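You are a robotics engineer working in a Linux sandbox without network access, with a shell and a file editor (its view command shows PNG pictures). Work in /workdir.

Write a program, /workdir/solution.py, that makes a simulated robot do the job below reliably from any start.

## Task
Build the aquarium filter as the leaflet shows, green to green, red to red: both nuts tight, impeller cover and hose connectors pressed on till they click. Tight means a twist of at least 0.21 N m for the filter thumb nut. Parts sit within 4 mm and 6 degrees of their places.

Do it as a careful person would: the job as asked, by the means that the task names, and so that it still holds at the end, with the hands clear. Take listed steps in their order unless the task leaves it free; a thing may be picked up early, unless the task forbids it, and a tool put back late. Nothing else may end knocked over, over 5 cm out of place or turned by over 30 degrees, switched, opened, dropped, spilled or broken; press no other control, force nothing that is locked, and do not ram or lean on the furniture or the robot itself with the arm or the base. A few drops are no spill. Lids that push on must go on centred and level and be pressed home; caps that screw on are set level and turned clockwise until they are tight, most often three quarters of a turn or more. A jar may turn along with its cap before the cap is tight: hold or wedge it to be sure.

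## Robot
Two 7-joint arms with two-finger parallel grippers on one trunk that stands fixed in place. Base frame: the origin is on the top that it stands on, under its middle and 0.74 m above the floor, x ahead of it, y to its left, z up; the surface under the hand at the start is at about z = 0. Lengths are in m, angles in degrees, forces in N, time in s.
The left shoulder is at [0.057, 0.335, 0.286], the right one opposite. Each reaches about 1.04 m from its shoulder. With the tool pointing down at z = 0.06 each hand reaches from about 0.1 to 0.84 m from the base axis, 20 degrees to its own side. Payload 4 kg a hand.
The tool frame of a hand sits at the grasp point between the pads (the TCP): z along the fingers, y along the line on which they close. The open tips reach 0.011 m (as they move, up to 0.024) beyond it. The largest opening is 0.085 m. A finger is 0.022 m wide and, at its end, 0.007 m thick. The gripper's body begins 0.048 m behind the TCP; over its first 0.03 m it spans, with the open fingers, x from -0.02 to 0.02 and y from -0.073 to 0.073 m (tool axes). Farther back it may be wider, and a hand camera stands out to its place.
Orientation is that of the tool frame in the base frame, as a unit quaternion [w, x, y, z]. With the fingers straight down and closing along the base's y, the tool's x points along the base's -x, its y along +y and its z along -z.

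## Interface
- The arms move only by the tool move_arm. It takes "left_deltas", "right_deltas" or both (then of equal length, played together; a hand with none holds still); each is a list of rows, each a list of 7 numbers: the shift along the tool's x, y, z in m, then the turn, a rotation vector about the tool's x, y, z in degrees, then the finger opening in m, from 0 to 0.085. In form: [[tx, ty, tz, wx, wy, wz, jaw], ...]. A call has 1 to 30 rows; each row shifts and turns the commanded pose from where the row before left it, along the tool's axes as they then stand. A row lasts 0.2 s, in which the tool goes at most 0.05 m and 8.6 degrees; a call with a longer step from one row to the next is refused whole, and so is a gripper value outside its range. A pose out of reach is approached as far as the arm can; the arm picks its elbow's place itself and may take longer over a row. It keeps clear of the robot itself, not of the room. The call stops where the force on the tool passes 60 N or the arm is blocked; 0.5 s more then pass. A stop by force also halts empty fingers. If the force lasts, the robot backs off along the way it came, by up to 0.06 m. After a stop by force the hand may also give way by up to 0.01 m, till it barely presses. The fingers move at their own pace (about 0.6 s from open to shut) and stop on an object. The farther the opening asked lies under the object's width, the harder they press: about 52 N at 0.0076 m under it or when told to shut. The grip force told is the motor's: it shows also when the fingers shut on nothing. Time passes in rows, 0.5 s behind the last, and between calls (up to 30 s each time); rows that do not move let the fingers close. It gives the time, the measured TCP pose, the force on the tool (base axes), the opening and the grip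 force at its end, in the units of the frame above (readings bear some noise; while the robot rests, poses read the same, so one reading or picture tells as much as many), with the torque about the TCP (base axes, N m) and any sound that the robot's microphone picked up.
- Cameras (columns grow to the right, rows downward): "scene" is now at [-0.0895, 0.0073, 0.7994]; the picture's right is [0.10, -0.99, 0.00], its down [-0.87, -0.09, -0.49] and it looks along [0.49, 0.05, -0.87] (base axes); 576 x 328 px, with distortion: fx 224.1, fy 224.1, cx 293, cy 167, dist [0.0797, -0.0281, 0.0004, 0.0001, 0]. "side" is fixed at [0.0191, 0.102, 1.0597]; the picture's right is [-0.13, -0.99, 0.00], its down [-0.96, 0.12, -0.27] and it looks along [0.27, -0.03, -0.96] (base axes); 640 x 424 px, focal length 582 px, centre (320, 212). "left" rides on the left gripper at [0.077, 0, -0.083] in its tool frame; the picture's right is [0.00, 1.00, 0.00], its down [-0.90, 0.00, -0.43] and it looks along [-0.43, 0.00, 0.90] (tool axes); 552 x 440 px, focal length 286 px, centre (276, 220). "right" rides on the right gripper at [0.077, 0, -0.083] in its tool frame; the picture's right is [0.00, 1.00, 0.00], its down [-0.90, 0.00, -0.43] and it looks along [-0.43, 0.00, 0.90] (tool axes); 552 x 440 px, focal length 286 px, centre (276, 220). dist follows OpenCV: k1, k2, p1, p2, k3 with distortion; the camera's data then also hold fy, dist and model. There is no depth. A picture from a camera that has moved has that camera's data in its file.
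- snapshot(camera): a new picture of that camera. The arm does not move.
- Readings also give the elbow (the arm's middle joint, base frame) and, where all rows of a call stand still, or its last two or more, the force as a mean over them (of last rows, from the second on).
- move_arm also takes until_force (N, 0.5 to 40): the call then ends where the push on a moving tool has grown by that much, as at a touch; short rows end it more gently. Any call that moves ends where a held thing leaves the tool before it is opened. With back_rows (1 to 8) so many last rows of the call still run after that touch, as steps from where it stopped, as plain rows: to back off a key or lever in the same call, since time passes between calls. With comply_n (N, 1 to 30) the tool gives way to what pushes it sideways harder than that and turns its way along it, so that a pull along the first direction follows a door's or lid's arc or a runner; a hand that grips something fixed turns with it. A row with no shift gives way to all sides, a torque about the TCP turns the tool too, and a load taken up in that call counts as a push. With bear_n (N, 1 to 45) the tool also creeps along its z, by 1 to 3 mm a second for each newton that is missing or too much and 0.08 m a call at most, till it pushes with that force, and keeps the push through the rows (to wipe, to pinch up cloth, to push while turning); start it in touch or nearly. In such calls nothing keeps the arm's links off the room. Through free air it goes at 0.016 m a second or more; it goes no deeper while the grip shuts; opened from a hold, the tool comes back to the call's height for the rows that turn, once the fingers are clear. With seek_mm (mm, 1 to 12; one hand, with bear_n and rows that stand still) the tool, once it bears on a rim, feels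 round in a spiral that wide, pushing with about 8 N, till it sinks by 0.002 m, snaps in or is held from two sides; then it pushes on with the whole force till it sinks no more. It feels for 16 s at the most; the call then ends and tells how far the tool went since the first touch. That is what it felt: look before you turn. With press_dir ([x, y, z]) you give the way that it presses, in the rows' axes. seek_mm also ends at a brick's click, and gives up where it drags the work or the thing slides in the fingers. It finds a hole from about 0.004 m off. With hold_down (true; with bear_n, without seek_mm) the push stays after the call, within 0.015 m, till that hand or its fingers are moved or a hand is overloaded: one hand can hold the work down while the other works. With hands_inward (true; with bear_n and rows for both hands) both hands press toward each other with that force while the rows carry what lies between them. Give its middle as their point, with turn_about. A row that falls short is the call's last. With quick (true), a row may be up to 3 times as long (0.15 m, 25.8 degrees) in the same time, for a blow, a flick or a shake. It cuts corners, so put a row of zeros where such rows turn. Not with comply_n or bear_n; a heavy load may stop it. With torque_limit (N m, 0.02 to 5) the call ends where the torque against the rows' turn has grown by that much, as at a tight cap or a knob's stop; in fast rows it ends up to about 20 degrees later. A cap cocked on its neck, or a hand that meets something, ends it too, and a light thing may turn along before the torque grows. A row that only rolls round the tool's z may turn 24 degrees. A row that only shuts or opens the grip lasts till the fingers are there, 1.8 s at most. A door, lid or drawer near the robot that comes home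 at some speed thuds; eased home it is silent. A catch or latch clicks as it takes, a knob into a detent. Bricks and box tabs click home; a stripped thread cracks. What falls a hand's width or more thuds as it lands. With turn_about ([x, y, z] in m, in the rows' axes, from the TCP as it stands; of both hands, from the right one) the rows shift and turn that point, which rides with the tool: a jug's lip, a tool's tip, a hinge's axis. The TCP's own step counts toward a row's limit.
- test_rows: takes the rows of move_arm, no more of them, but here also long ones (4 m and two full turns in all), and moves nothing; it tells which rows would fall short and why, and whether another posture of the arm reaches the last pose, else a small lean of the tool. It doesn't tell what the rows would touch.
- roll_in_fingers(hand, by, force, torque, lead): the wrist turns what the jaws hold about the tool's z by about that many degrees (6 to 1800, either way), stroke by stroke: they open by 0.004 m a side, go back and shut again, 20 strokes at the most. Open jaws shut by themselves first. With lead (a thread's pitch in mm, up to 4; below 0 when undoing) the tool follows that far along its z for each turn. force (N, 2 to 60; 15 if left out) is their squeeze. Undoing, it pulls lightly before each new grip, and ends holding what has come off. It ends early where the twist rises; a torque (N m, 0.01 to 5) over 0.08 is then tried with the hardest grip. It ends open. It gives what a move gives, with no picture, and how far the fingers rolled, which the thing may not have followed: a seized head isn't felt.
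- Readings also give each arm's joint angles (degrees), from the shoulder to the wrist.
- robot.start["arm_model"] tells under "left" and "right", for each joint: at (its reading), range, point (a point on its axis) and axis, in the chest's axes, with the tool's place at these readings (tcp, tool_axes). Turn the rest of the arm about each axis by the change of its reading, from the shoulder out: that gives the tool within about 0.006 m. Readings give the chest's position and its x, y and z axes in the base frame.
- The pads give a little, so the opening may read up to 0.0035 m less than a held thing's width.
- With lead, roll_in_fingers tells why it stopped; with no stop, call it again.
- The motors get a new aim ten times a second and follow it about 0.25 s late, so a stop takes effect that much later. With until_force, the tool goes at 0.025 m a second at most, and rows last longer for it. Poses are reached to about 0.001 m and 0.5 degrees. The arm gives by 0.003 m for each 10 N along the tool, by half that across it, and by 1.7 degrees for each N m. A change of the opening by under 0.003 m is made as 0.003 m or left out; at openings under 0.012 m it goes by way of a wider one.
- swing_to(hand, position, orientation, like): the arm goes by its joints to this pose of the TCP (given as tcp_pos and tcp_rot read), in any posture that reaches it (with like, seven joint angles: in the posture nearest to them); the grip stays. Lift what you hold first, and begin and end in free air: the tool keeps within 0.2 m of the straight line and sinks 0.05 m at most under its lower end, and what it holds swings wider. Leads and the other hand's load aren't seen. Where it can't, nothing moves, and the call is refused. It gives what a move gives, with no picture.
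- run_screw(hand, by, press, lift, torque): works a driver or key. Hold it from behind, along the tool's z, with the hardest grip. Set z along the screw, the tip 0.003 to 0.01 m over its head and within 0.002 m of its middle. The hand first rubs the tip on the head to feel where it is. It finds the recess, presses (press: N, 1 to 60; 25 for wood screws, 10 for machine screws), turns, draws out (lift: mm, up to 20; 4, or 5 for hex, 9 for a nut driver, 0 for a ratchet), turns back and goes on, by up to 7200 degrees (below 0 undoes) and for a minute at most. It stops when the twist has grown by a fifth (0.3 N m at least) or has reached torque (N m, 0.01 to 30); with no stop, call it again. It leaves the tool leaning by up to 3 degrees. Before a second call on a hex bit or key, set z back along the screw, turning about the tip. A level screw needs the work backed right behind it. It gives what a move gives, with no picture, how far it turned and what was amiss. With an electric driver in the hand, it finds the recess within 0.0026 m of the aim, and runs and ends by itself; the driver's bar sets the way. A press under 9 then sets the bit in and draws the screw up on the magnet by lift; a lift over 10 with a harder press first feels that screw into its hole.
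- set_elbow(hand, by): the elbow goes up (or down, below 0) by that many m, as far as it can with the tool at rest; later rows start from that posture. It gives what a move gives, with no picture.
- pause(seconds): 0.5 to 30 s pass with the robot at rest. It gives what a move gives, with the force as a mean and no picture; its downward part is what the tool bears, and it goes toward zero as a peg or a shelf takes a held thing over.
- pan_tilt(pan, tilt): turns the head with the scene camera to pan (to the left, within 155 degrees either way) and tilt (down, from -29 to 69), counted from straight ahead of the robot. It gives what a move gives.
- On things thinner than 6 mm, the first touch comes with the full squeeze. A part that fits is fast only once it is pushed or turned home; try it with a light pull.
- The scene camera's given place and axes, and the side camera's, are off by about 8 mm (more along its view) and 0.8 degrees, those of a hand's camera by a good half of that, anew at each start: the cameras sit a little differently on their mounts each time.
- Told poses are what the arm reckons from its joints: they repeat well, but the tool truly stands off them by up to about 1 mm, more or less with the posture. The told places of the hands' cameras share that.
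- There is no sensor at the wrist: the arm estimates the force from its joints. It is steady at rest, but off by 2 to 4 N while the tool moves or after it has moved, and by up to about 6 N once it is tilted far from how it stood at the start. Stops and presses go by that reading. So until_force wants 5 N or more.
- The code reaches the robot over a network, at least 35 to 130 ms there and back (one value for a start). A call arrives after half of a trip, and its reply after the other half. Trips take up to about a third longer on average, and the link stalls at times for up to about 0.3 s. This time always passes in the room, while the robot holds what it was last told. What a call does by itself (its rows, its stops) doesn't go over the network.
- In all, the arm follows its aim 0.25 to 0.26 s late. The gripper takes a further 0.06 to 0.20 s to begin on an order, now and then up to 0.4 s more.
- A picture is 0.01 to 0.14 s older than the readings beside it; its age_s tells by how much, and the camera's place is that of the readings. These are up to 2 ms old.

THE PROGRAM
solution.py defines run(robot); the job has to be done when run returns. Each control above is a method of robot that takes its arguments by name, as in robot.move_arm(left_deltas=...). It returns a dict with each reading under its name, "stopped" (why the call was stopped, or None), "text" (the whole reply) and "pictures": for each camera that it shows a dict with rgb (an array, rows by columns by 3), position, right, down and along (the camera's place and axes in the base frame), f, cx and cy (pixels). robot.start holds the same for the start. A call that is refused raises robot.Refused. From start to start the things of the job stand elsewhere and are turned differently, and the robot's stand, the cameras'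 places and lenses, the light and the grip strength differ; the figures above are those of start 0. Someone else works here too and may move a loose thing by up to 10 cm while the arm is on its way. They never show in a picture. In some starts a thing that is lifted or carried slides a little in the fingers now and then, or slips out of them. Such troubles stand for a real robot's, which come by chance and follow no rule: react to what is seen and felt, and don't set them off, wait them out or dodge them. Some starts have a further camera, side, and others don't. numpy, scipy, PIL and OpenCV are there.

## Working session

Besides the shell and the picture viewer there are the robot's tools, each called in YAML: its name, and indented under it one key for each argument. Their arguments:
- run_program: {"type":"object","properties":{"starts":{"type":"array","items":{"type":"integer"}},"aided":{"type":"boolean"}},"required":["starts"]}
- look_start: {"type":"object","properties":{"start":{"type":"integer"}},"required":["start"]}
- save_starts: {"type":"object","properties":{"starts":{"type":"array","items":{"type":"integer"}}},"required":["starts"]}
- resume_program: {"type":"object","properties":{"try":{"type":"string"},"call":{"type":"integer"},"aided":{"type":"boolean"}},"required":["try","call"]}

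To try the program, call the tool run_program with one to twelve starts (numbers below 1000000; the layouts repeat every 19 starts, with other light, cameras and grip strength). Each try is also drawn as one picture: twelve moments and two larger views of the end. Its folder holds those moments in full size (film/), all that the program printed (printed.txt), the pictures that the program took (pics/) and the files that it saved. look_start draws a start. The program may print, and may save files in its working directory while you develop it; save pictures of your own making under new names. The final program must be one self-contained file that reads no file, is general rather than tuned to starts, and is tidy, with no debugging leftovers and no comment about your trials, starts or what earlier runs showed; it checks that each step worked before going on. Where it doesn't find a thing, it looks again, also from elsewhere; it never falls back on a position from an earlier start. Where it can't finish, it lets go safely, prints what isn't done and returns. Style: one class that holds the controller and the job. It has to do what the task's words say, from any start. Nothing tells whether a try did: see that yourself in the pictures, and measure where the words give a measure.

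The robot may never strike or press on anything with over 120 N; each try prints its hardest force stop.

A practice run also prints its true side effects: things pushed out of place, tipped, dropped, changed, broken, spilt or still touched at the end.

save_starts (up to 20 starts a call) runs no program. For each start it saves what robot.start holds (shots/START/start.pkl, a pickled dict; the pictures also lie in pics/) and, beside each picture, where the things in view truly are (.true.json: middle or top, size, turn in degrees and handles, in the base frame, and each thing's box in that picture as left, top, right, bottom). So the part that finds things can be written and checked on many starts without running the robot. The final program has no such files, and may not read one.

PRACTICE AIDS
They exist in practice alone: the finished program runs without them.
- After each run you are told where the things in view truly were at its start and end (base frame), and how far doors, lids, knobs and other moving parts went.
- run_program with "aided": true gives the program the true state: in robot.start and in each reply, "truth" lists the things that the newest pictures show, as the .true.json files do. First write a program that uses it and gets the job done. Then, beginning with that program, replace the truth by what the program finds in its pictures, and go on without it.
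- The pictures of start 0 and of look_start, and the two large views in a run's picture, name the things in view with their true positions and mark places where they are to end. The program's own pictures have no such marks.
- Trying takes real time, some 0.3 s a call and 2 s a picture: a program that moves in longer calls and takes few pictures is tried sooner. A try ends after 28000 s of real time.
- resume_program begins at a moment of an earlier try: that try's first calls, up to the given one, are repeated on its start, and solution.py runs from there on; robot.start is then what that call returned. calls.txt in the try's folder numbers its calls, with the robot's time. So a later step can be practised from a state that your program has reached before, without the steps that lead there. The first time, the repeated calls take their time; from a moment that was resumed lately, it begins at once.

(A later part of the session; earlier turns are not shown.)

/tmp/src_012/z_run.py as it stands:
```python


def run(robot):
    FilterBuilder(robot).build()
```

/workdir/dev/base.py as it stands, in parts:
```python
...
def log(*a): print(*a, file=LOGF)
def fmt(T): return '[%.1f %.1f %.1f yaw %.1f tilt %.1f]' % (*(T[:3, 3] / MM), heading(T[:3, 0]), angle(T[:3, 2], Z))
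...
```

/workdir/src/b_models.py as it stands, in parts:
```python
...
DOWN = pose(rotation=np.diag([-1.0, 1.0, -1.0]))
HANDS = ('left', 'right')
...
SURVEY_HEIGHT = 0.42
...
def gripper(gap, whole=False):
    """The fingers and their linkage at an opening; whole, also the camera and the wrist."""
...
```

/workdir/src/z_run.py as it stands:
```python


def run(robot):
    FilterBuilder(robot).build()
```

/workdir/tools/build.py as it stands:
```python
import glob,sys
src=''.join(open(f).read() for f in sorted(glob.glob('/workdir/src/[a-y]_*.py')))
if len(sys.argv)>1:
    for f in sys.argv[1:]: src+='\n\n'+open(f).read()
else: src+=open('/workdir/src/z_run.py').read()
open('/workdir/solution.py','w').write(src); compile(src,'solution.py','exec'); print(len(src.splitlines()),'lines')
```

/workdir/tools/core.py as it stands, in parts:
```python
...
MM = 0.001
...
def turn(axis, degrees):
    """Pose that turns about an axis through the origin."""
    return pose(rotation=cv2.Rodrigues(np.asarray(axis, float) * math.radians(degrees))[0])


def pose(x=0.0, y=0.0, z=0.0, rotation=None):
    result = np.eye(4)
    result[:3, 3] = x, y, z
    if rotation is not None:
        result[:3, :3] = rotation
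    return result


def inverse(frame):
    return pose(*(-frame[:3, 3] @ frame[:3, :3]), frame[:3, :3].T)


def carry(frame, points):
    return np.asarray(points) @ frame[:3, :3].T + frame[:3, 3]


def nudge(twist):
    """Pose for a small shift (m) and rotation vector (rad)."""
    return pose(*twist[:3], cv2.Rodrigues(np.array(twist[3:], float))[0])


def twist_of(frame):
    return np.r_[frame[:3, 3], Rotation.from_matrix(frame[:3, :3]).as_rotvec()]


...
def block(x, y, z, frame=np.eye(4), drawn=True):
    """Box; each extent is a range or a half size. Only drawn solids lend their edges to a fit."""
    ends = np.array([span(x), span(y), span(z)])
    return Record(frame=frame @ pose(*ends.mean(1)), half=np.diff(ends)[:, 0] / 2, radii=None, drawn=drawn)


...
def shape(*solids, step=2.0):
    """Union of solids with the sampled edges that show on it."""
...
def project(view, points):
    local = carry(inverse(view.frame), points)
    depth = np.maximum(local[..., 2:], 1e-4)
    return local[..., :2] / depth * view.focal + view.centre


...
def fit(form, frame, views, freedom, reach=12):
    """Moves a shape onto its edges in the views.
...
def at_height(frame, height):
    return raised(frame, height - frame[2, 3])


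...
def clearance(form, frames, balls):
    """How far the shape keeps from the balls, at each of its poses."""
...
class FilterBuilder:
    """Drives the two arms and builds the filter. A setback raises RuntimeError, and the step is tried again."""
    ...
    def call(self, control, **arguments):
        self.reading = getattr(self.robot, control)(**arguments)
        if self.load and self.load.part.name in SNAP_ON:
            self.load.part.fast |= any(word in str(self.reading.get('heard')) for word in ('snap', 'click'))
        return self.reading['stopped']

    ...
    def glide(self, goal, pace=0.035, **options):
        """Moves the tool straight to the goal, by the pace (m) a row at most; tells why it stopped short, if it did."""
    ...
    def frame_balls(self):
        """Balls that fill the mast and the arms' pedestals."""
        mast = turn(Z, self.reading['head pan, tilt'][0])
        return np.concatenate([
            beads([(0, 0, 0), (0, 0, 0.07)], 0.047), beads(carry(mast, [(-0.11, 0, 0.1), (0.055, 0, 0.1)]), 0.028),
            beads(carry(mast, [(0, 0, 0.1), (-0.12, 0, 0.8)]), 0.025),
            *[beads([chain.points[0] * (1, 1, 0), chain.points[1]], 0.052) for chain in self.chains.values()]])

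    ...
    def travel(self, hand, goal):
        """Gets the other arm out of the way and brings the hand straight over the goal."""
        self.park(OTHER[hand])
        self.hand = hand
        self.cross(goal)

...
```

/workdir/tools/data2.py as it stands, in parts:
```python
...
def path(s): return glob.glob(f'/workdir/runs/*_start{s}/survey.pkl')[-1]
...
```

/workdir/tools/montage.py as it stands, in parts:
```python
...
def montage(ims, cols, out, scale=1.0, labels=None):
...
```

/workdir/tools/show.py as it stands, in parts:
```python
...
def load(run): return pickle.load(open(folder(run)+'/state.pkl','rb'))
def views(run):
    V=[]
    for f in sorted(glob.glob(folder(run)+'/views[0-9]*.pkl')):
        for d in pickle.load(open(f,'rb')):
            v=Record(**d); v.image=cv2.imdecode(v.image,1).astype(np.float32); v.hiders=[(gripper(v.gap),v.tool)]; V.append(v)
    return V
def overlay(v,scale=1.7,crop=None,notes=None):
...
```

```bash
cd /workdir && ls shots/11/pics; python3 tools/show.py 012_start30 3 0.9 -20 -23 -26 -29 -50 -56; ls runs/012_start30 | head; python3 - <<'EOF'
import cv2
a=cv2.imread('/workdir/view/a.png'); import glob
f=sorted(glob.glob('/workdir/runs/012_start30/film/*.png'))[1]; b=cv2.imread(f); print(b.shape)
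b=cv2.resize(b[b.shape[0]//3:,b.shape[1]//4:3*b.shape[1]//4],None,fx=2,fy=2); cv2.imwrite('/workdir/view/b.png',b)
EOF
```

```text
000_left.json
000_left.png
000_left.true.json
000_right.json
000_right.png
000_right.true.json
000_scene.json
000_scene.png
000_scene.true.json
000_side.json
000_side.png
000_side.true.json
calls.txt
film
film.png
log.txt
pics
printed.txt
solution.py
state.pkl
views000.pkl
(400, 640, 3)
```

View /workdir/view/a.png

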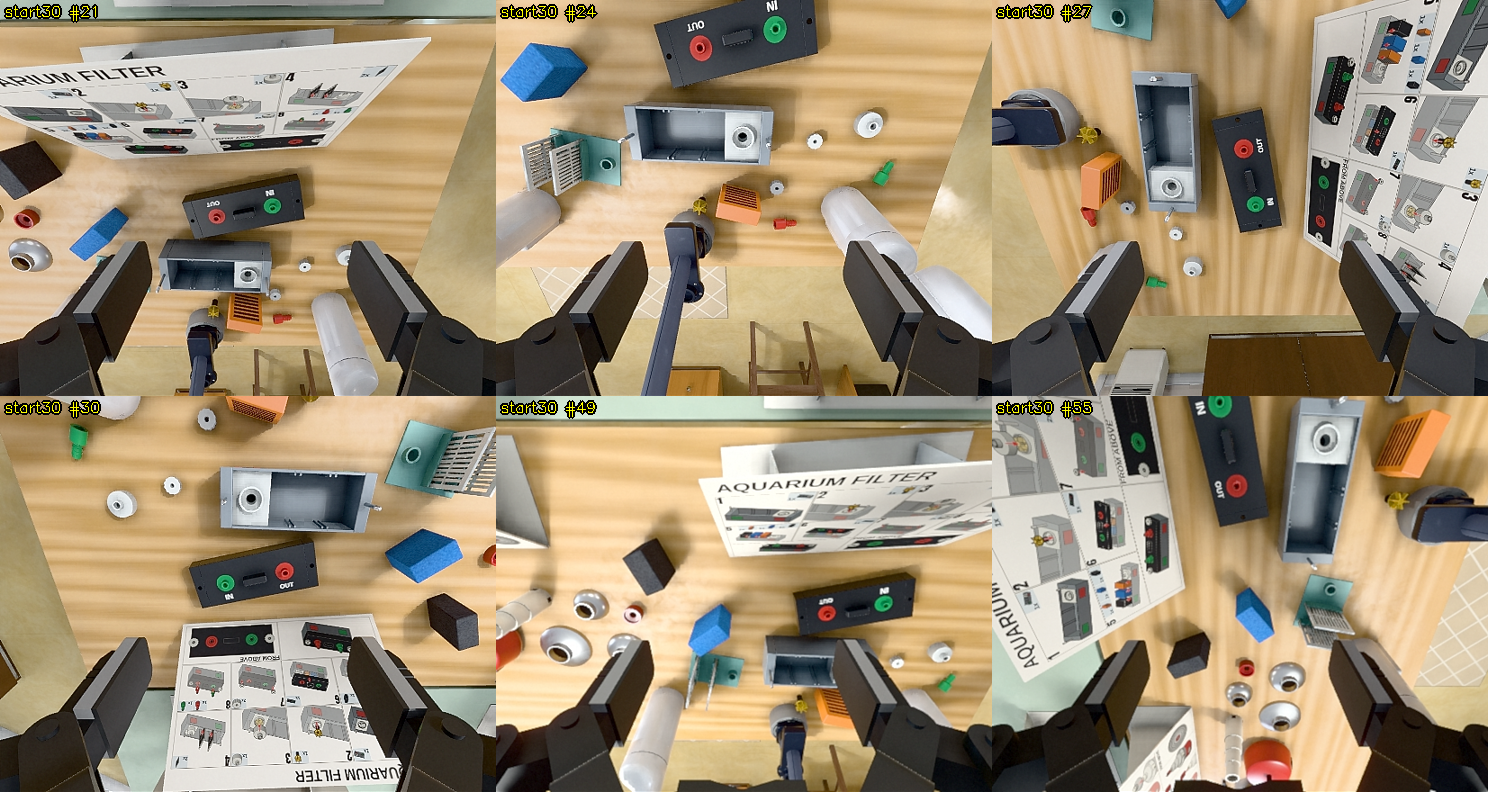

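```bash
cd /workdir && export OMP_NUM_THREADS=1; cat > tools/mast.py <<'EOF'
from show import *
run=sys.argv[1]; st=load(run); V=views(run); pan=st['start']['head pan, tilt'][0]; print(pan)
M=eval(sys.argv[2]); ims=[]
for v in V[:18]:
    p=project(v,np.array([[0,0,.07]]))[0]
    if not(40<p[0]<512 and 30<p[1]<330) or (carry(inverse(v.frame),[0,0,.07])[2]>0.6): continue
    d=np.linalg.norm(v.frame[:3,3]-[0,0,.07]); h=int(.13*286/d)
    im=overlay(v,165/h,(p[0]-h,p[1]-h,p[0]+h,p[1]+h),[(M,turn(Z,pan))]); ims.append(cv2.resize(im,(330,330)))
montage(ims[:8],4,'/workdir/view/a.png',1,['']*8)
EOF
python3 tools/mast.py 012_start30 "shape(drum((0,90),45),block((-130,75),25,(90,105)),step=5)"
```

```text
-8.3
```

View /workdir/view/a.png

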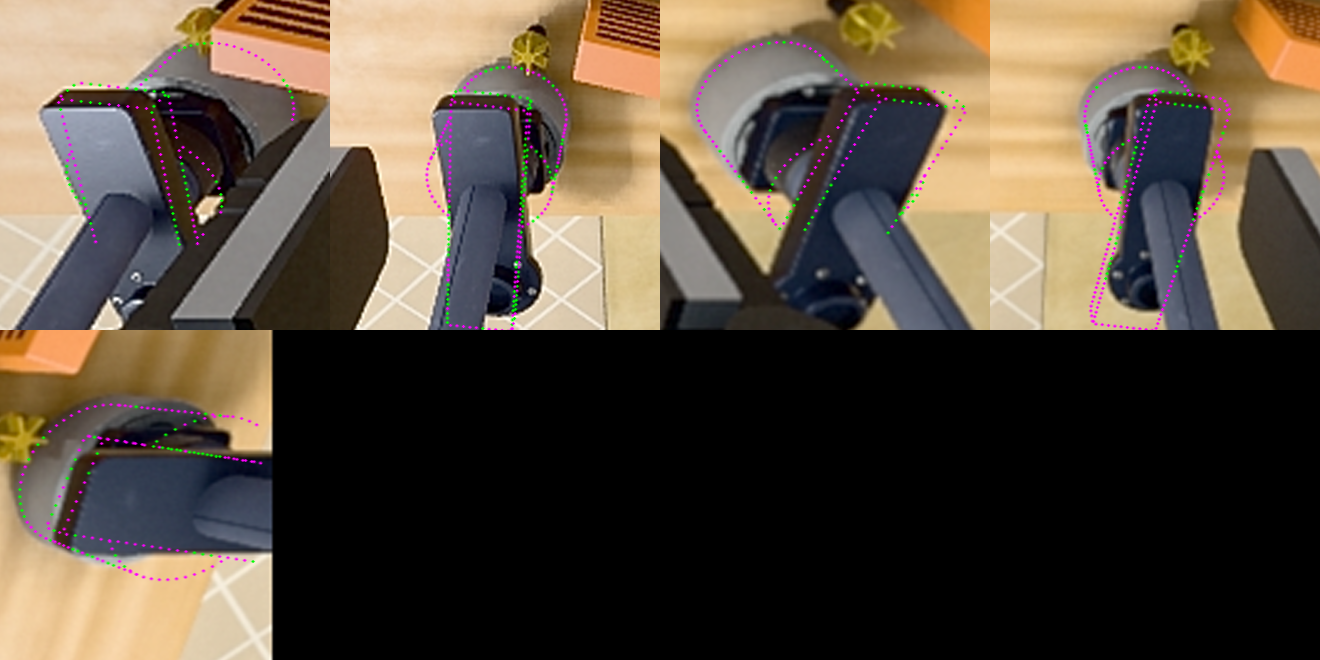

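```bash
cd /workdir && export OMP_NUM_THREADS=1; cat > /tmp/m2.py <<'EOF'
import sys; sys.path.insert(0,'/workdir/tools')
from show import *
for run in ('012_start30','012_start32','012_start35'):
  st=load(run); V=views(run)[:18]; pan=st['start']['head pan, tilt'][0]
  for w in (21,23):
    M=shape(block((-10,60),w,(115,125)),step=3)
    f=fit(M,turn(Z,pan),V,np.diag([.012,.002,.015,0,0,0])[:3],14); print(run,w,pan,(inverse(turn(Z,pan))@f.frame)[:3,3]/MM,f.score)
EOF
python3 /tmp/m2.py; python3 tools/mast.py 012_start30 "shape(drum((0,45),46),drum((45,75),35),block((-120,58),23,(112,125)),drum((125,300),16),step=5)"
```

```text
012_start30 21 -8.3 [  3.80713903  -3.39507037 -21.59520328] 0.27230002347738347
012_start30 23 -8.3 [  7.63079495  -1.07938921 -21.33757981] 0.2673980488464819
012_start32 21 -40.5 [ 6.86457037  0.57843556 26.8829477 ] 0.20913397537706635
012_start32 23 -40.5 [21.64975558 -0.87553967 28.83197346] 0.23803690391089424
012_start35 21 -28.2 [13.06361708  0.4864958  -9.52815703] 0.18219242839507602
012_start35 23 -28.2 [ 11.48419806  -1.07521637 -15.33714154] 0.17736287285134558
-8.3
```

View /workdir/view/a.png

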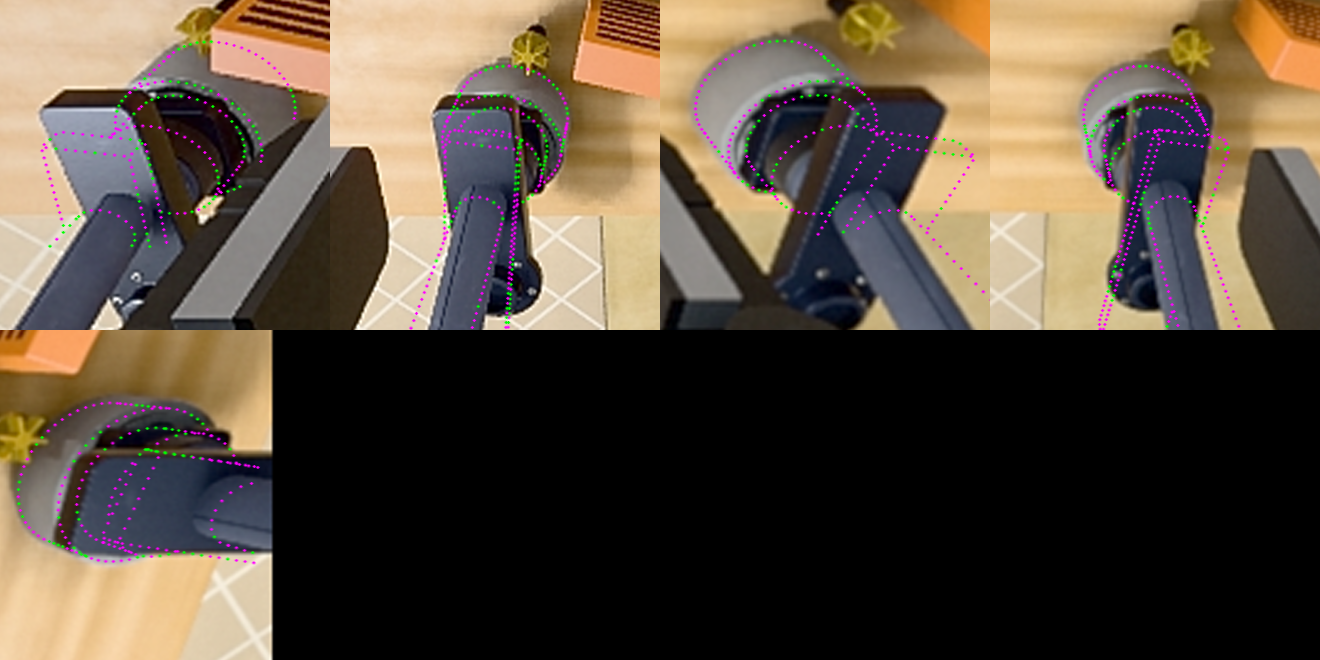

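```bash
cd /workdir && cat > dev/exp4.py <<'EOF'
def rows_to(start, goal, count, jaw):
    twist = twist_of(inverse(start) @ goal)
    return [[*(twist[:3] @ nudge(twist * k / count)[:3, :3] / count), *np.degrees(twist[3:] / count), jaw] for k in range(count)]
def run(robot):
    d = FilterBuilder(robot); first = [2]
    def test(hand, a, b, jaw=0.045):
        rows = rows_to(d.aims[hand], a, 1, jaw) + rows_to(a, b, 28, jaw); t = time.time()
        o = robot.test_rows(**{hand + '_deltas': np.array(rows).tolist()})
        if first[0]: first[0] -= 1; print({k: v for k, v in o.items()})
        whole = gripper(jaw, True); tw = twist_of(inverse(a) @ b)
        log(hand, fmt(a), fmt(b), '%.1fs' % (time.time() - t), o['text'][:500])
        log('    model', [round(float(c) / MM) for c in clearance(whole, [a @ nudge(tw * k / 28) for k in range(29)], d.frame_balls())])
    for d.hand in HANDS: d.glide(at_height(d.aim, SURVEY_HEIGHT))
    for hand, side in (('right', -1), ('left', 1)):
        d.travel(hand, pose(0.3, 0, 0.25) @ turn(Z, 180) @ DOWN)
        for pan in (0, 80 * -side):
            d.call('pan_tilt', pan=pan, tilt=60); log('pan', d.reading['head pan, tilt'])
            test(hand, pose(0.18, 0, 0.06) @ turn(Z, 180) @ DOWN, pose(0.04, 0, 0.06) @ turn(Z, 180) @ DOWN)
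            test(hand, pose(0.18, 0, 0.03) @ turn(Z, 180) @ turn(Y, -40) @ DOWN, pose(0.04, 0, 0.03) @ turn(Z, 180) @ turn(Y, -40) @ DOWN)
        test(hand, pose(0.24, -0.33, 0.03) @ turn(Z, 180) @ DOWN, pose(0.10, -0.33, 0.03) @ turn(Z, 180) @ DOWN)
        test(hand, pose(0.24, -0.33, 0.03) @ turn(Z, 180) @ turn(Y, -40) @ DOWN, pose(0.10, -0.33, 0.03) @ turn(Z, 180) @ turn(Y, -40) @ DOWN)
        test(hand, pose(0.24, -0.16, 0.03) @ turn(Z, 180) @ DOWN, pose(-0.04, -0.16, 0.03) @ turn(Z, 180) @ DOWN)
        test(hand, pose(0.3, 0, 0.25) @ turn(Z, 90) @ DOWN, pose(0.3, 0, 0.25) @ turn(Z, -80) @ DOWN)
        test(hand, pose(0.3, 0, 0.25) @ turn(Z, 270) @ DOWN, pose(0.3, 0, 0.25) @ turn(Z, 440) @ DOWN)
        d.call('pan_tilt', pan=0, tilt=60)
EOF
python3 tools/build.py dev/base.py dev/exp4.py
```

```text
1606 lines
```

run_program:
  starts: [30]
  aided: true

```text
start 30: the program ran to its end; ended at 40 s after 30 calls; force stops 0; side effects: none; picture: runs/016_start30/film.png
truly, at the start (base frame, m): filter case middle [0.226, -0.046, 0.06], turned -93.0 degrees; filter impeller middle [0.076, -0.027, 0.022], turned -5.0 degrees; filter grid middle [0.18, 0.242, 0.05], turned -102.0 degrees; filter grid middle [0.171, 0.197, 0.05], turned -102.0 degrees; black filter foam middle [0.463, 0.295, 0.045], turned 113.0 degrees; blue filter foam middle [0.321, 0.191, 0.045], turned 37.0 degrees; carbon cartridge middle [0.089, -0.107, 0.045], turned -15.0 degrees; filter lid middle [0.367, -0.109, 0.028], turned 102.0 degrees; impeller cover middle [0.233, -0.347, 0.017], turned 178.0 degrees; filter thumb nut middle [0.108, -0.184, 0.009], turned 89.0 degrees; filter thumb nut middle [0.204, -0.251, 0.009], turned -95.0 degrees;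 red hose connector middle [0.022, -0.208, 0.011], turned -93.0 degrees; aquarium filter leaflet middle [0.576, -0.054, 0.133], turned -87.0 degrees
truly, at the end (base frame, m): filter case middle [0.226, -0.046, 0.06], turned -93.0 degrees; filter impeller middle [0.076, -0.027, 0.022], turned -5.0 degrees; filter grid middle [0.18, 0.242, 0.05], turned -102.0 degrees; filter grid middle [0.171, 0.197, 0.05], turned -102.0 degrees; black filter foam middle [0.463, 0.295, 0.045], turned 113.0 degrees; blue filter foam middle [0.321, 0.191, 0.045], turned 37.0 degrees; carbon cartridge middle [0.089, -0.107, 0.045], turned -15.0 degrees; filter lid middle [0.367, -0.109, 0.028], turned 102.0 degrees; impeller cover middle [0.233, -0.347, 0.017], turned 178.0 degrees; filter thumb nut middle [0.108, -0.184, 0.009], turned 89.0 degrees; filter thumb nut middle [0.204, -0.251, 0.009], turned -95.0 degrees; green hose connector middle [0.139, -0.398, 0.011], turned -29.0 degrees; red hose connector middle [0.022, -0.208, 0.011], turned -93.0 degrees; aquarium filter leaflet middle [0.576, -0.054, 0.133], turned -87.0 degrees; drip stand middle [0.17, 0.193, 0.013], turned -102.0 degrees; fountain crown middle [0.335, 0.368, 0.01], turned -90.0 degrees
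hort': "row 29 (row 29: the arm would meet the robot's body; short by 0.007 m and 0.0 degrees; no clear posture reaches the last pose from here)", 'truth': [{'name': 'filter case', 'centre': [0.226, -0.046, 0.06], 'size': [0.238, 0.09, 0.12], 'yaw': -93.0, 'tilt': 0, 'foot_top_z': [0.0, 0.12]}, {'name': 'filter impeller', 'centre': [0.076, -0.027, 0.022], 'size': [0.029, 0.029, 0.043], 'yaw': -5.0, 'tilt': 0, 'foot_top_z': [0.0, 0.043]}, {'name': 'filter grid', 'centre': [0.18, 0.242, 0.05], 'size': [0.004, 0.08, 0.09], 'yaw': -102.0, 'tilt': 2, 'foot_top_z': [0.005, 0.095]}, {'name': 'filter grid', 'centre': [0.171, 0.197, 0.05], 'size': [0.004, 0.08, 0.09], 'yaw': -102.0, 'tilt': 2, 'foot_top_z': [0.005, 0.095]}, {'name': 'black filter foam', 'centre': [0.463, 0.295, 0.045], 'size': [0.039, 0.079, 0.09], 'yaw': 113.0, 'tilt': 0, 'foot_top_z': [0.0, 0.09]}, {'name': 'blue filter foam', 'centre': [0.321, 0.191, 0.045], 'size': [0.039, 0.079, 0.09], 'yaw': 37.0, 'tilt': 0, 'foot_top_z': [0.0, 0.09]}, {'name': 'carbon cartridge', 'centre': [0.089, -0.107, 0.045], 'size': [0.031, 0.079, 0.09], 'yaw': -15.0, 'tilt': 0, 'foot_top_z': [0.0, 0.09]}, {'name': 'filter lid', 'centre': [0.367, -0.109, 0.028], 'size': [0.238, 0.09, 0.056], 'yaw': 102.0, 'tilt': 0, 'foot_top_z': [0.0, 0.056]}, {'name': 'impeller cover', 'centre': [0.233, -0.347, 0.017], 'size': [0.044, 0.044, 0.033], 'yaw': 178.0, 'tilt': 0, 'foot_top_z': [0.0, 0.033]}, {'name': 'filter thumb nut', 'centre': [0.108, -0.184, 0.009], 'size': [0.028, 0.027, 0.017], 'yaw': 89.0, 'tilt': 0, 'foot_top_z': [0.0, 0.017]}, {'name': 'filter thumb nut', 'centre': [0.204, -0.251, 0.009], 'size': [0.028, 0.027, 0.017], 'yaw': -95.0, 'tilt': 0, 'foot_top_z': [0.0, 0.017]}, {'name': 'red hose connector', 'centre': [0.022, -0.208, 0.011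], 'size': [0.024, 0.024, 0.048], 'yaw': -93.0, 'tilt': 101, 'foot_top_z': [-0.005, 0.028]}, {'name': 'aquarium filter leaflet', 'centre': [0.576, -0.054, 0.133], 'size': [0.42, 0.193, 0.265], 'yaw': -87.0, 'tilt': 0, 'foot_top_z': [0.0, 0.265]}, {'name': 'drip stand', 'centre': [0.17, 0.193, 0.013], 'size': [0.13, 0.096, 0.026], 'yaw': -102.0, 'tilt': 0, 'foot_top_z': [0.0, 0.026]}, {'name': 'fountain motor base', 'centre': [0.27, 0.72, 0.051], 'size': [0.148, 0.148, 0.101], 'yaw': -90.0, 'tilt': 0, 'foot_top_z': [0.0, 0.101]}, {'name': 'fountain tower', 'centre': [0.37, 0.57, 0.077], 'size': [0.049, 0.049, 0.154], 'yaw': -90.0, 'tilt': 0, 'foot_top_z': [0.0, 0.154]}], 'pictures': {}}
```

```bash
cd /workdir && cat runs/016_start30/log.txt | cut -c1-260 | head -120
```

```text
pan [-0.1, 60.1]
right [180.0 0.0 60.0 yaw -0.0 tilt 180.0] [40.0 0.0 60.0 yaw -0.0 tilt 180.0] 0.3s right hand would fall short: row 26, 27, 28, 29 (row 26: the arm would meet the robot's body; short by 0.007 m and 0.0 degrees; no clear posture reaches the last pose from here
    model [40, 40, 40, 40, 40, 40, 39, 35, 30, 26, 21, 17, 13, 9, 5, 2, -1, -6, -10, -14, -17, -18, -18, -18, -18, -18, -18, -18, -20]
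right [180.0 0.0 30.0 yaw -0.0 tilt 140.0] [40.0 0.0 30.0 yaw -0.0 tilt 140.0] 0.4s right hand would fall short: row 29 (row 29: the arm would meet the robot's body; short by 0.007 m and 0.0 degrees; no clear posture reaches the last pose from here)
    model [40, 40, 40, 40, 40, 40, 40, 40, 40, 40, 40, 40, 40, 40, 40, 38, 33, 29, 24, 19, 14, 9, 4, -1, -6, -11, -16, -21, -26]
pan [80.0, 60.0]
right [180.0 0.0 60.0 yaw -0.0 tilt 180.0] [40.0 0.0 60.0 yaw -0.0 tilt 180.0] 0.3s right hand would fall short: row 26, 27, 28, 29 (row 26: the arm would meet the robot's body; short by 0.007 m and 0.0 degrees; no clear posture reaches the last pose from here
    model [40, 40, 40, 40, 40, 40, 40, 40, 40, 40, 40, 40, 40, 40, 39, 34, 29, 24, 19, 14, 9, 5, 0, -5, -10, -15, -20, -23, -28]
right [180.0 0.0 30.0 yaw -0.0 tilt 140.0] [40.0 0.0 30.0 yaw -0.0 tilt 140.0] 0.4s right hand would fall short: row 29 (row 29: the arm would meet the robot's body; short by 0.007 m and 0.0 degrees; no clear posture reaches the last pose from here)
    model [40, 40, 40, 40, 40, 40, 40, 40, 40, 40, 40, 40, 40, 40, 40, 38, 34, 29, 24, 19, 15, 10, 6, 1, -3, -7, -11, -15, -18]
right [240.0 -330.0 30.0 yaw -0.0 tilt 180.0] [100.0 -330.0 30.0 yaw -0.0 tilt 180.0] 0.3s right hand would fall short: row 1, 2, 3, 4, 5, 6, 7, 8, 9, 10, 11, 12, 13, 14, 15, 16, 17, 18, 19, 20, 21, 22, 23, 24, 25, 26, 27, 28, 29 (row 1: joint 4 at its end (1 
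    model [40, 40, 40, 40, 40, 40, 40, 40, 39, 34, 29, 24, 19, 14, 9, 4, -1, -6, -11, -16, -21, -26, -31, -36, -41, -46, -51, -56, -61]
right [240.0 -330.0 30.0 yaw -0.0 tilt 140.0] [100.0 -330.0 30.0 yaw -0.0 tilt 140.0] 0.4s right hand would fall short: row 28, 29 (row 28: the arm would meet the robot's body; short by 0.007 m and 0.0 degrees; no clear posture reaches the last pose from here)
    model [40, 40, 40, 40, 40, 40, 40, 40, 40, 40, 40, 40, 40, 40, 38, 33, 29, 24, 19, 14, 10, 5, 0, -4, -8, -13, -17, -20, -24]
right [240.0 -160.0 30.0 yaw -0.0 tilt 180.0] [-40.0 -160.0 30.0 yaw -0.0 tilt 180.0] 0.3s right hand would fall short: row 5, 6, 7, 8, 9, 10, 11, 12, 13, 14, 15, 16, 17, 18, 19, 20, 21, 22, 23, 24, 25, 26, 27, 28, 29 (row 5: joint 4 at its end (1 is at the sh
    model [40, 40, 40, 40, 40, 40, 40, 40, 40, 40, 40, 40, 40, 40, 40, 40, 40, 30, 20, 10, 1, -8, -16, -22, -31, -39, -47, -37, -27]
right [300.0 0.0 250.0 yaw -90.0 tilt 180.0] [300.0 0.0 250.0 yaw 100.0 tilt 180.0] 0.4s right hand would fall short: row 18, 19, 20, 21, 22, 23, 24, 25, 26, 27, 28, 29 (row 18: joint 6, 7 at its end (1 is at the shoulder); short by 0.001 m and 3.0 degrees; an
    model [40, 40, 40, 40, 40, 40, 40, 40, 40, 40, 40, 40, 40, 40, 40, 40, 40, 40, 40, 40, 40, 40, 40, 40, 40, 40, 40, 40, 40]
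right [300.0 0.0 250.0 yaw 90.0 tilt 180.0] [300.0 0.0 250.0 yaw -100.0 tilt 180.0] 0.1s every row is in reach
    model [40, 40, 40, 40, 40, 40, 40, 40, 40, 40, 40, 40, 40, 40, 40, 40, 40, 40, 40, 40, 40, 40, 40, 40, 40, 40, 40, 40, 40]
pan [0.0, 60.0]
left [180.0 0.0 60.0 yaw -0.0 tilt 180.0] [40.0 0.0 60.0 yaw -0.0 tilt 180.0] 0.3s left hand would fall short: row 26, 27, 28, 29 (row 26: the arm would meet the robot's body; short by 0.007 m and 0.0 degrees; no clear posture reaches the last pose from here; 
    model [40, 40, 40, 40, 40, 40, 39, 35, 30, 26, 21, 17, 13, 9, 5, 2, -1, -6, -10, -14, -17, -18, -18, -18, -18, -18, -18, -18, -20]
left [180.0 0.0 30.0 yaw -0.0 tilt 140.0] [40.0 0.0 30.0 yaw -0.0 tilt 140.0] 0.4s left hand would fall short: row 29 (row 29: the arm would meet the robot's body; short by 0.007 m and 0.0 degrees; no clear posture reaches the last pose from here)
    model [40, 40, 40, 40, 40, 40, 40, 40, 40, 40, 40, 40, 40, 40, 40, 38, 33, 29, 24, 19, 14, 9, 4, -1, -6, -11, -16, -21, -26]
pan [-80.0, 60.0]
left [180.0 0.0 60.0 yaw -0.0 tilt 180.0] [40.0 0.0 60.0 yaw -0.0 tilt 180.0] 0.3s left hand would fall short: row 26, 27, 28, 29 (row 26: the arm would meet the robot's body; short by 0.007 m and 0.0 degrees; no clear posture reaches the last pose from here; 
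    model [40, 40, 40, 40, 40, 40, 40, 40, 40, 40, 40, 40, 40, 40, 39, 34, 29, 24, 19, 14, 9, 5, 0, -5, -10, -15, -20, -23, -28]
left [180.0 0.0 30.0 yaw -0.0 tilt 140.0] [40.0 0.0 30.0 yaw -0.0 tilt 140.0] 0.4s left hand would fall short: row 29 (row 29: the arm would meet the robot's body; short by 0.007 m and 0.0 degrees; no clear posture reaches the last pose from here)
    model [40, 40, 40, 40, 40, 40, 40, 40, 40, 40, 40, 40, 40, 40, 40, 38, 34, 29, 24, 19, 15, 10, 6, 1, -3, -7, -11, -15, -18]
left [240.0 -330.0 30.0 yaw -0.0 tilt 180.0] [100.0 -330.0 30.0 yaw -0.0 tilt 180.0] 0.5s left hand would fall short: row 16, 17, 18, 19, 20, 21, 22, 23, 24, 25, 26, 27, 28, 29 (row 16: the arm would meet the other arm; short by 0.008 m and 0.0 degrees; no cle
    model [40, 40, 40, 40, 40, 40, 40, 40, 39, 34, 29, 24, 19, 14, 9, 4, -1, -6, -11, -16, -21, -26, -31, -36, -41, -46, -51, -56, -61]
left [240.0 -330.0 30.0 yaw -0.0 tilt 140.0] [100.0 -330.0 30.0 yaw -0.0 tilt 140.0] 0.5s left hand would fall short: row 1, 2, 3, 4, 5, 6, 7, 8, 9, 28, 29 (row 1: joint 4 at its end (1 is at the shoulder); short by 0.029 m and 3.0 degrees; no clear posture re
    model [40, 40, 40, 40, 40, 40, 40, 40, 40, 40, 40, 40, 40, 40, 38, 33, 29, 24, 19, 14, 10, 5, 0, -4, -8, -13, -17, -20, -24]
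left [240.0 -160.0 30.0 yaw -0.0 tilt 180.0] [-40.0 -160.0 30.0 yaw -0.0 tilt 180.0] 0.1s every row is in reach
    model [40, 40, 40, 40, 40, 40, 40, 40, 40, 40, 40, 40, 40, 40, 40, 40, 32, 24, 17, 11, 6, 5, 5, 5, 5, 5, 6, 10, 16]
left [300.0 0.0 250.0 yaw -90.0 tilt 180.0] [300.0 0.0 250.0 yaw 100.0 tilt 180.0] 0.1s every row is in reach
    model [40, 40, 40, 40, 40, 40, 40, 40, 40, 40, 40, 40, 40, 40, 40, 40, 40, 40, 40, 40, 40, 40, 40, 40, 40, 40, 40, 40, 40]
left [300.0 0.0 250.0 yaw 90.0 tilt 180.0] [300.0 0.0 250.0 yaw -100.0 tilt 180.0] 0.5s left hand would fall short: row 18, 19, 20, 21, 22, 23, 24, 25, 26, 27, 28, 29 (row 18: joint 6, 7 at its end (1 is at the shoulder); short by 0.001 m and 3.0 degrees; anot
    model [40, 40, 40, 40, 40, 40, 40, 40, 40, 40, 40, 40, 40, 40, 40, 40, 40, 40, 40, 40, 40, 40, 40, 40, 40, 40, 40, 40, 40]
```

```bash
cd /workdir && wc -l src/*.py && cat dev/exp4.py
```

```text
  201 src/a_geometry.py
   74 src/b_models.py
  137 src/c_fit.py
  180 src/d_find.py
   67 src/e_arm.py
  152 src/f_parts.py
  206 src/g_builder.py
  130 src/h_seeing.py
  386 src/i_job.py
    4 src/z_run.py
 1537 total
def rows_to(start, goal, count, jaw):
    twist = twist_of(inverse(start) @ goal)
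    return [[*(twist[:3] @ nudge(twist * k / count)[:3, :3] / count), *np.degrees(twist[3:] / count), jaw] for k in range(count)]
def run(robot):
    d = FilterBuilder(robot); first = [2]
    def test(hand, a, b, jaw=0.045):
        rows = rows_to(d.aims[hand], a, 1, jaw) + rows_to(a, b, 28, jaw); t = time.time()
        o = robot.test_rows(**{hand + '_deltas': np.array(rows).tolist()})
        if first[0]: first[0] -= 1; print({k: v for k, v in o.items()})
        whole = gripper(jaw, True); tw = twist_of(inverse(a) @ b)
        log(hand, fmt(a), fmt(b), '%.1fs' % (time.time() - t), o['text'][:500])
        log('    model', [round(float(c) / MM) for c in clearance(whole, [a @ nudge(tw * k / 28) for k in range(29)], d.frame_balls())])
    for d.hand in HANDS: d.glide(at_height(d.aim, SURVEY_HEIGHT))
    for hand, side in (('right', -1), ('left', 1)):
        d.travel(hand, pose(0.3, 0, 0.25) @ turn(Z, 180) @ DOWN)
        for pan in (0, 80 * -side):
            d.call('pan_tilt', pan=pan, tilt=60); log('pan', d.reading['head pan, tilt'])
            test(hand, pose(0.18, 0, 0.06) @ turn(Z, 180) @ DOWN, pose(0.04, 0, 0.06) @ turn(Z, 180) @ DOWN)
            test(hand, pose(0.18, 0, 0.03) @ turn(Z, 180) @ turn(Y, -40) @ DOWN, pose(0.04, 0, 0.03) @ turn(Z, 180) @ turn(Y, -40) @ DOWN)
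        test(hand, pose(0.24, -0.33, 0.03) @ turn(Z, 180) @ DOWN, pose(0.10, -0.33, 0.03) @ turn(Z, 180) @ DOWN)
        test(hand, pose(0.24, -0.33, 0.03) @ turn(Z, 180) @ turn(Y, -40) @ DOWN, pose(0.10, -0.33, 0.03) @ turn(Z, 180) @ turn(Y, -40) @ DOWN)
        test(hand, pose(0.24, -0.16, 0.03) @ turn(Z, 180) @ DOWN, pose(-0.04, -0.16, 0.03) @ turn(Z, 180) @ DOWN)
        test(hand, pose(0.3, 0, 0.25) @ turn(Z, 90) @ DOWN, pose(0.3, 0, 0.25) @ turn(Z, -80) @ DOWN)
        test(hand, pose(0.3, 0, 0.25) @ turn(Z, 270) @ DOWN, pose(0.3, 0, 0.25) @ turn(Z, 440) @ DOWN)
        d.call('pan_tilt', pan=0, tilt=60)
```

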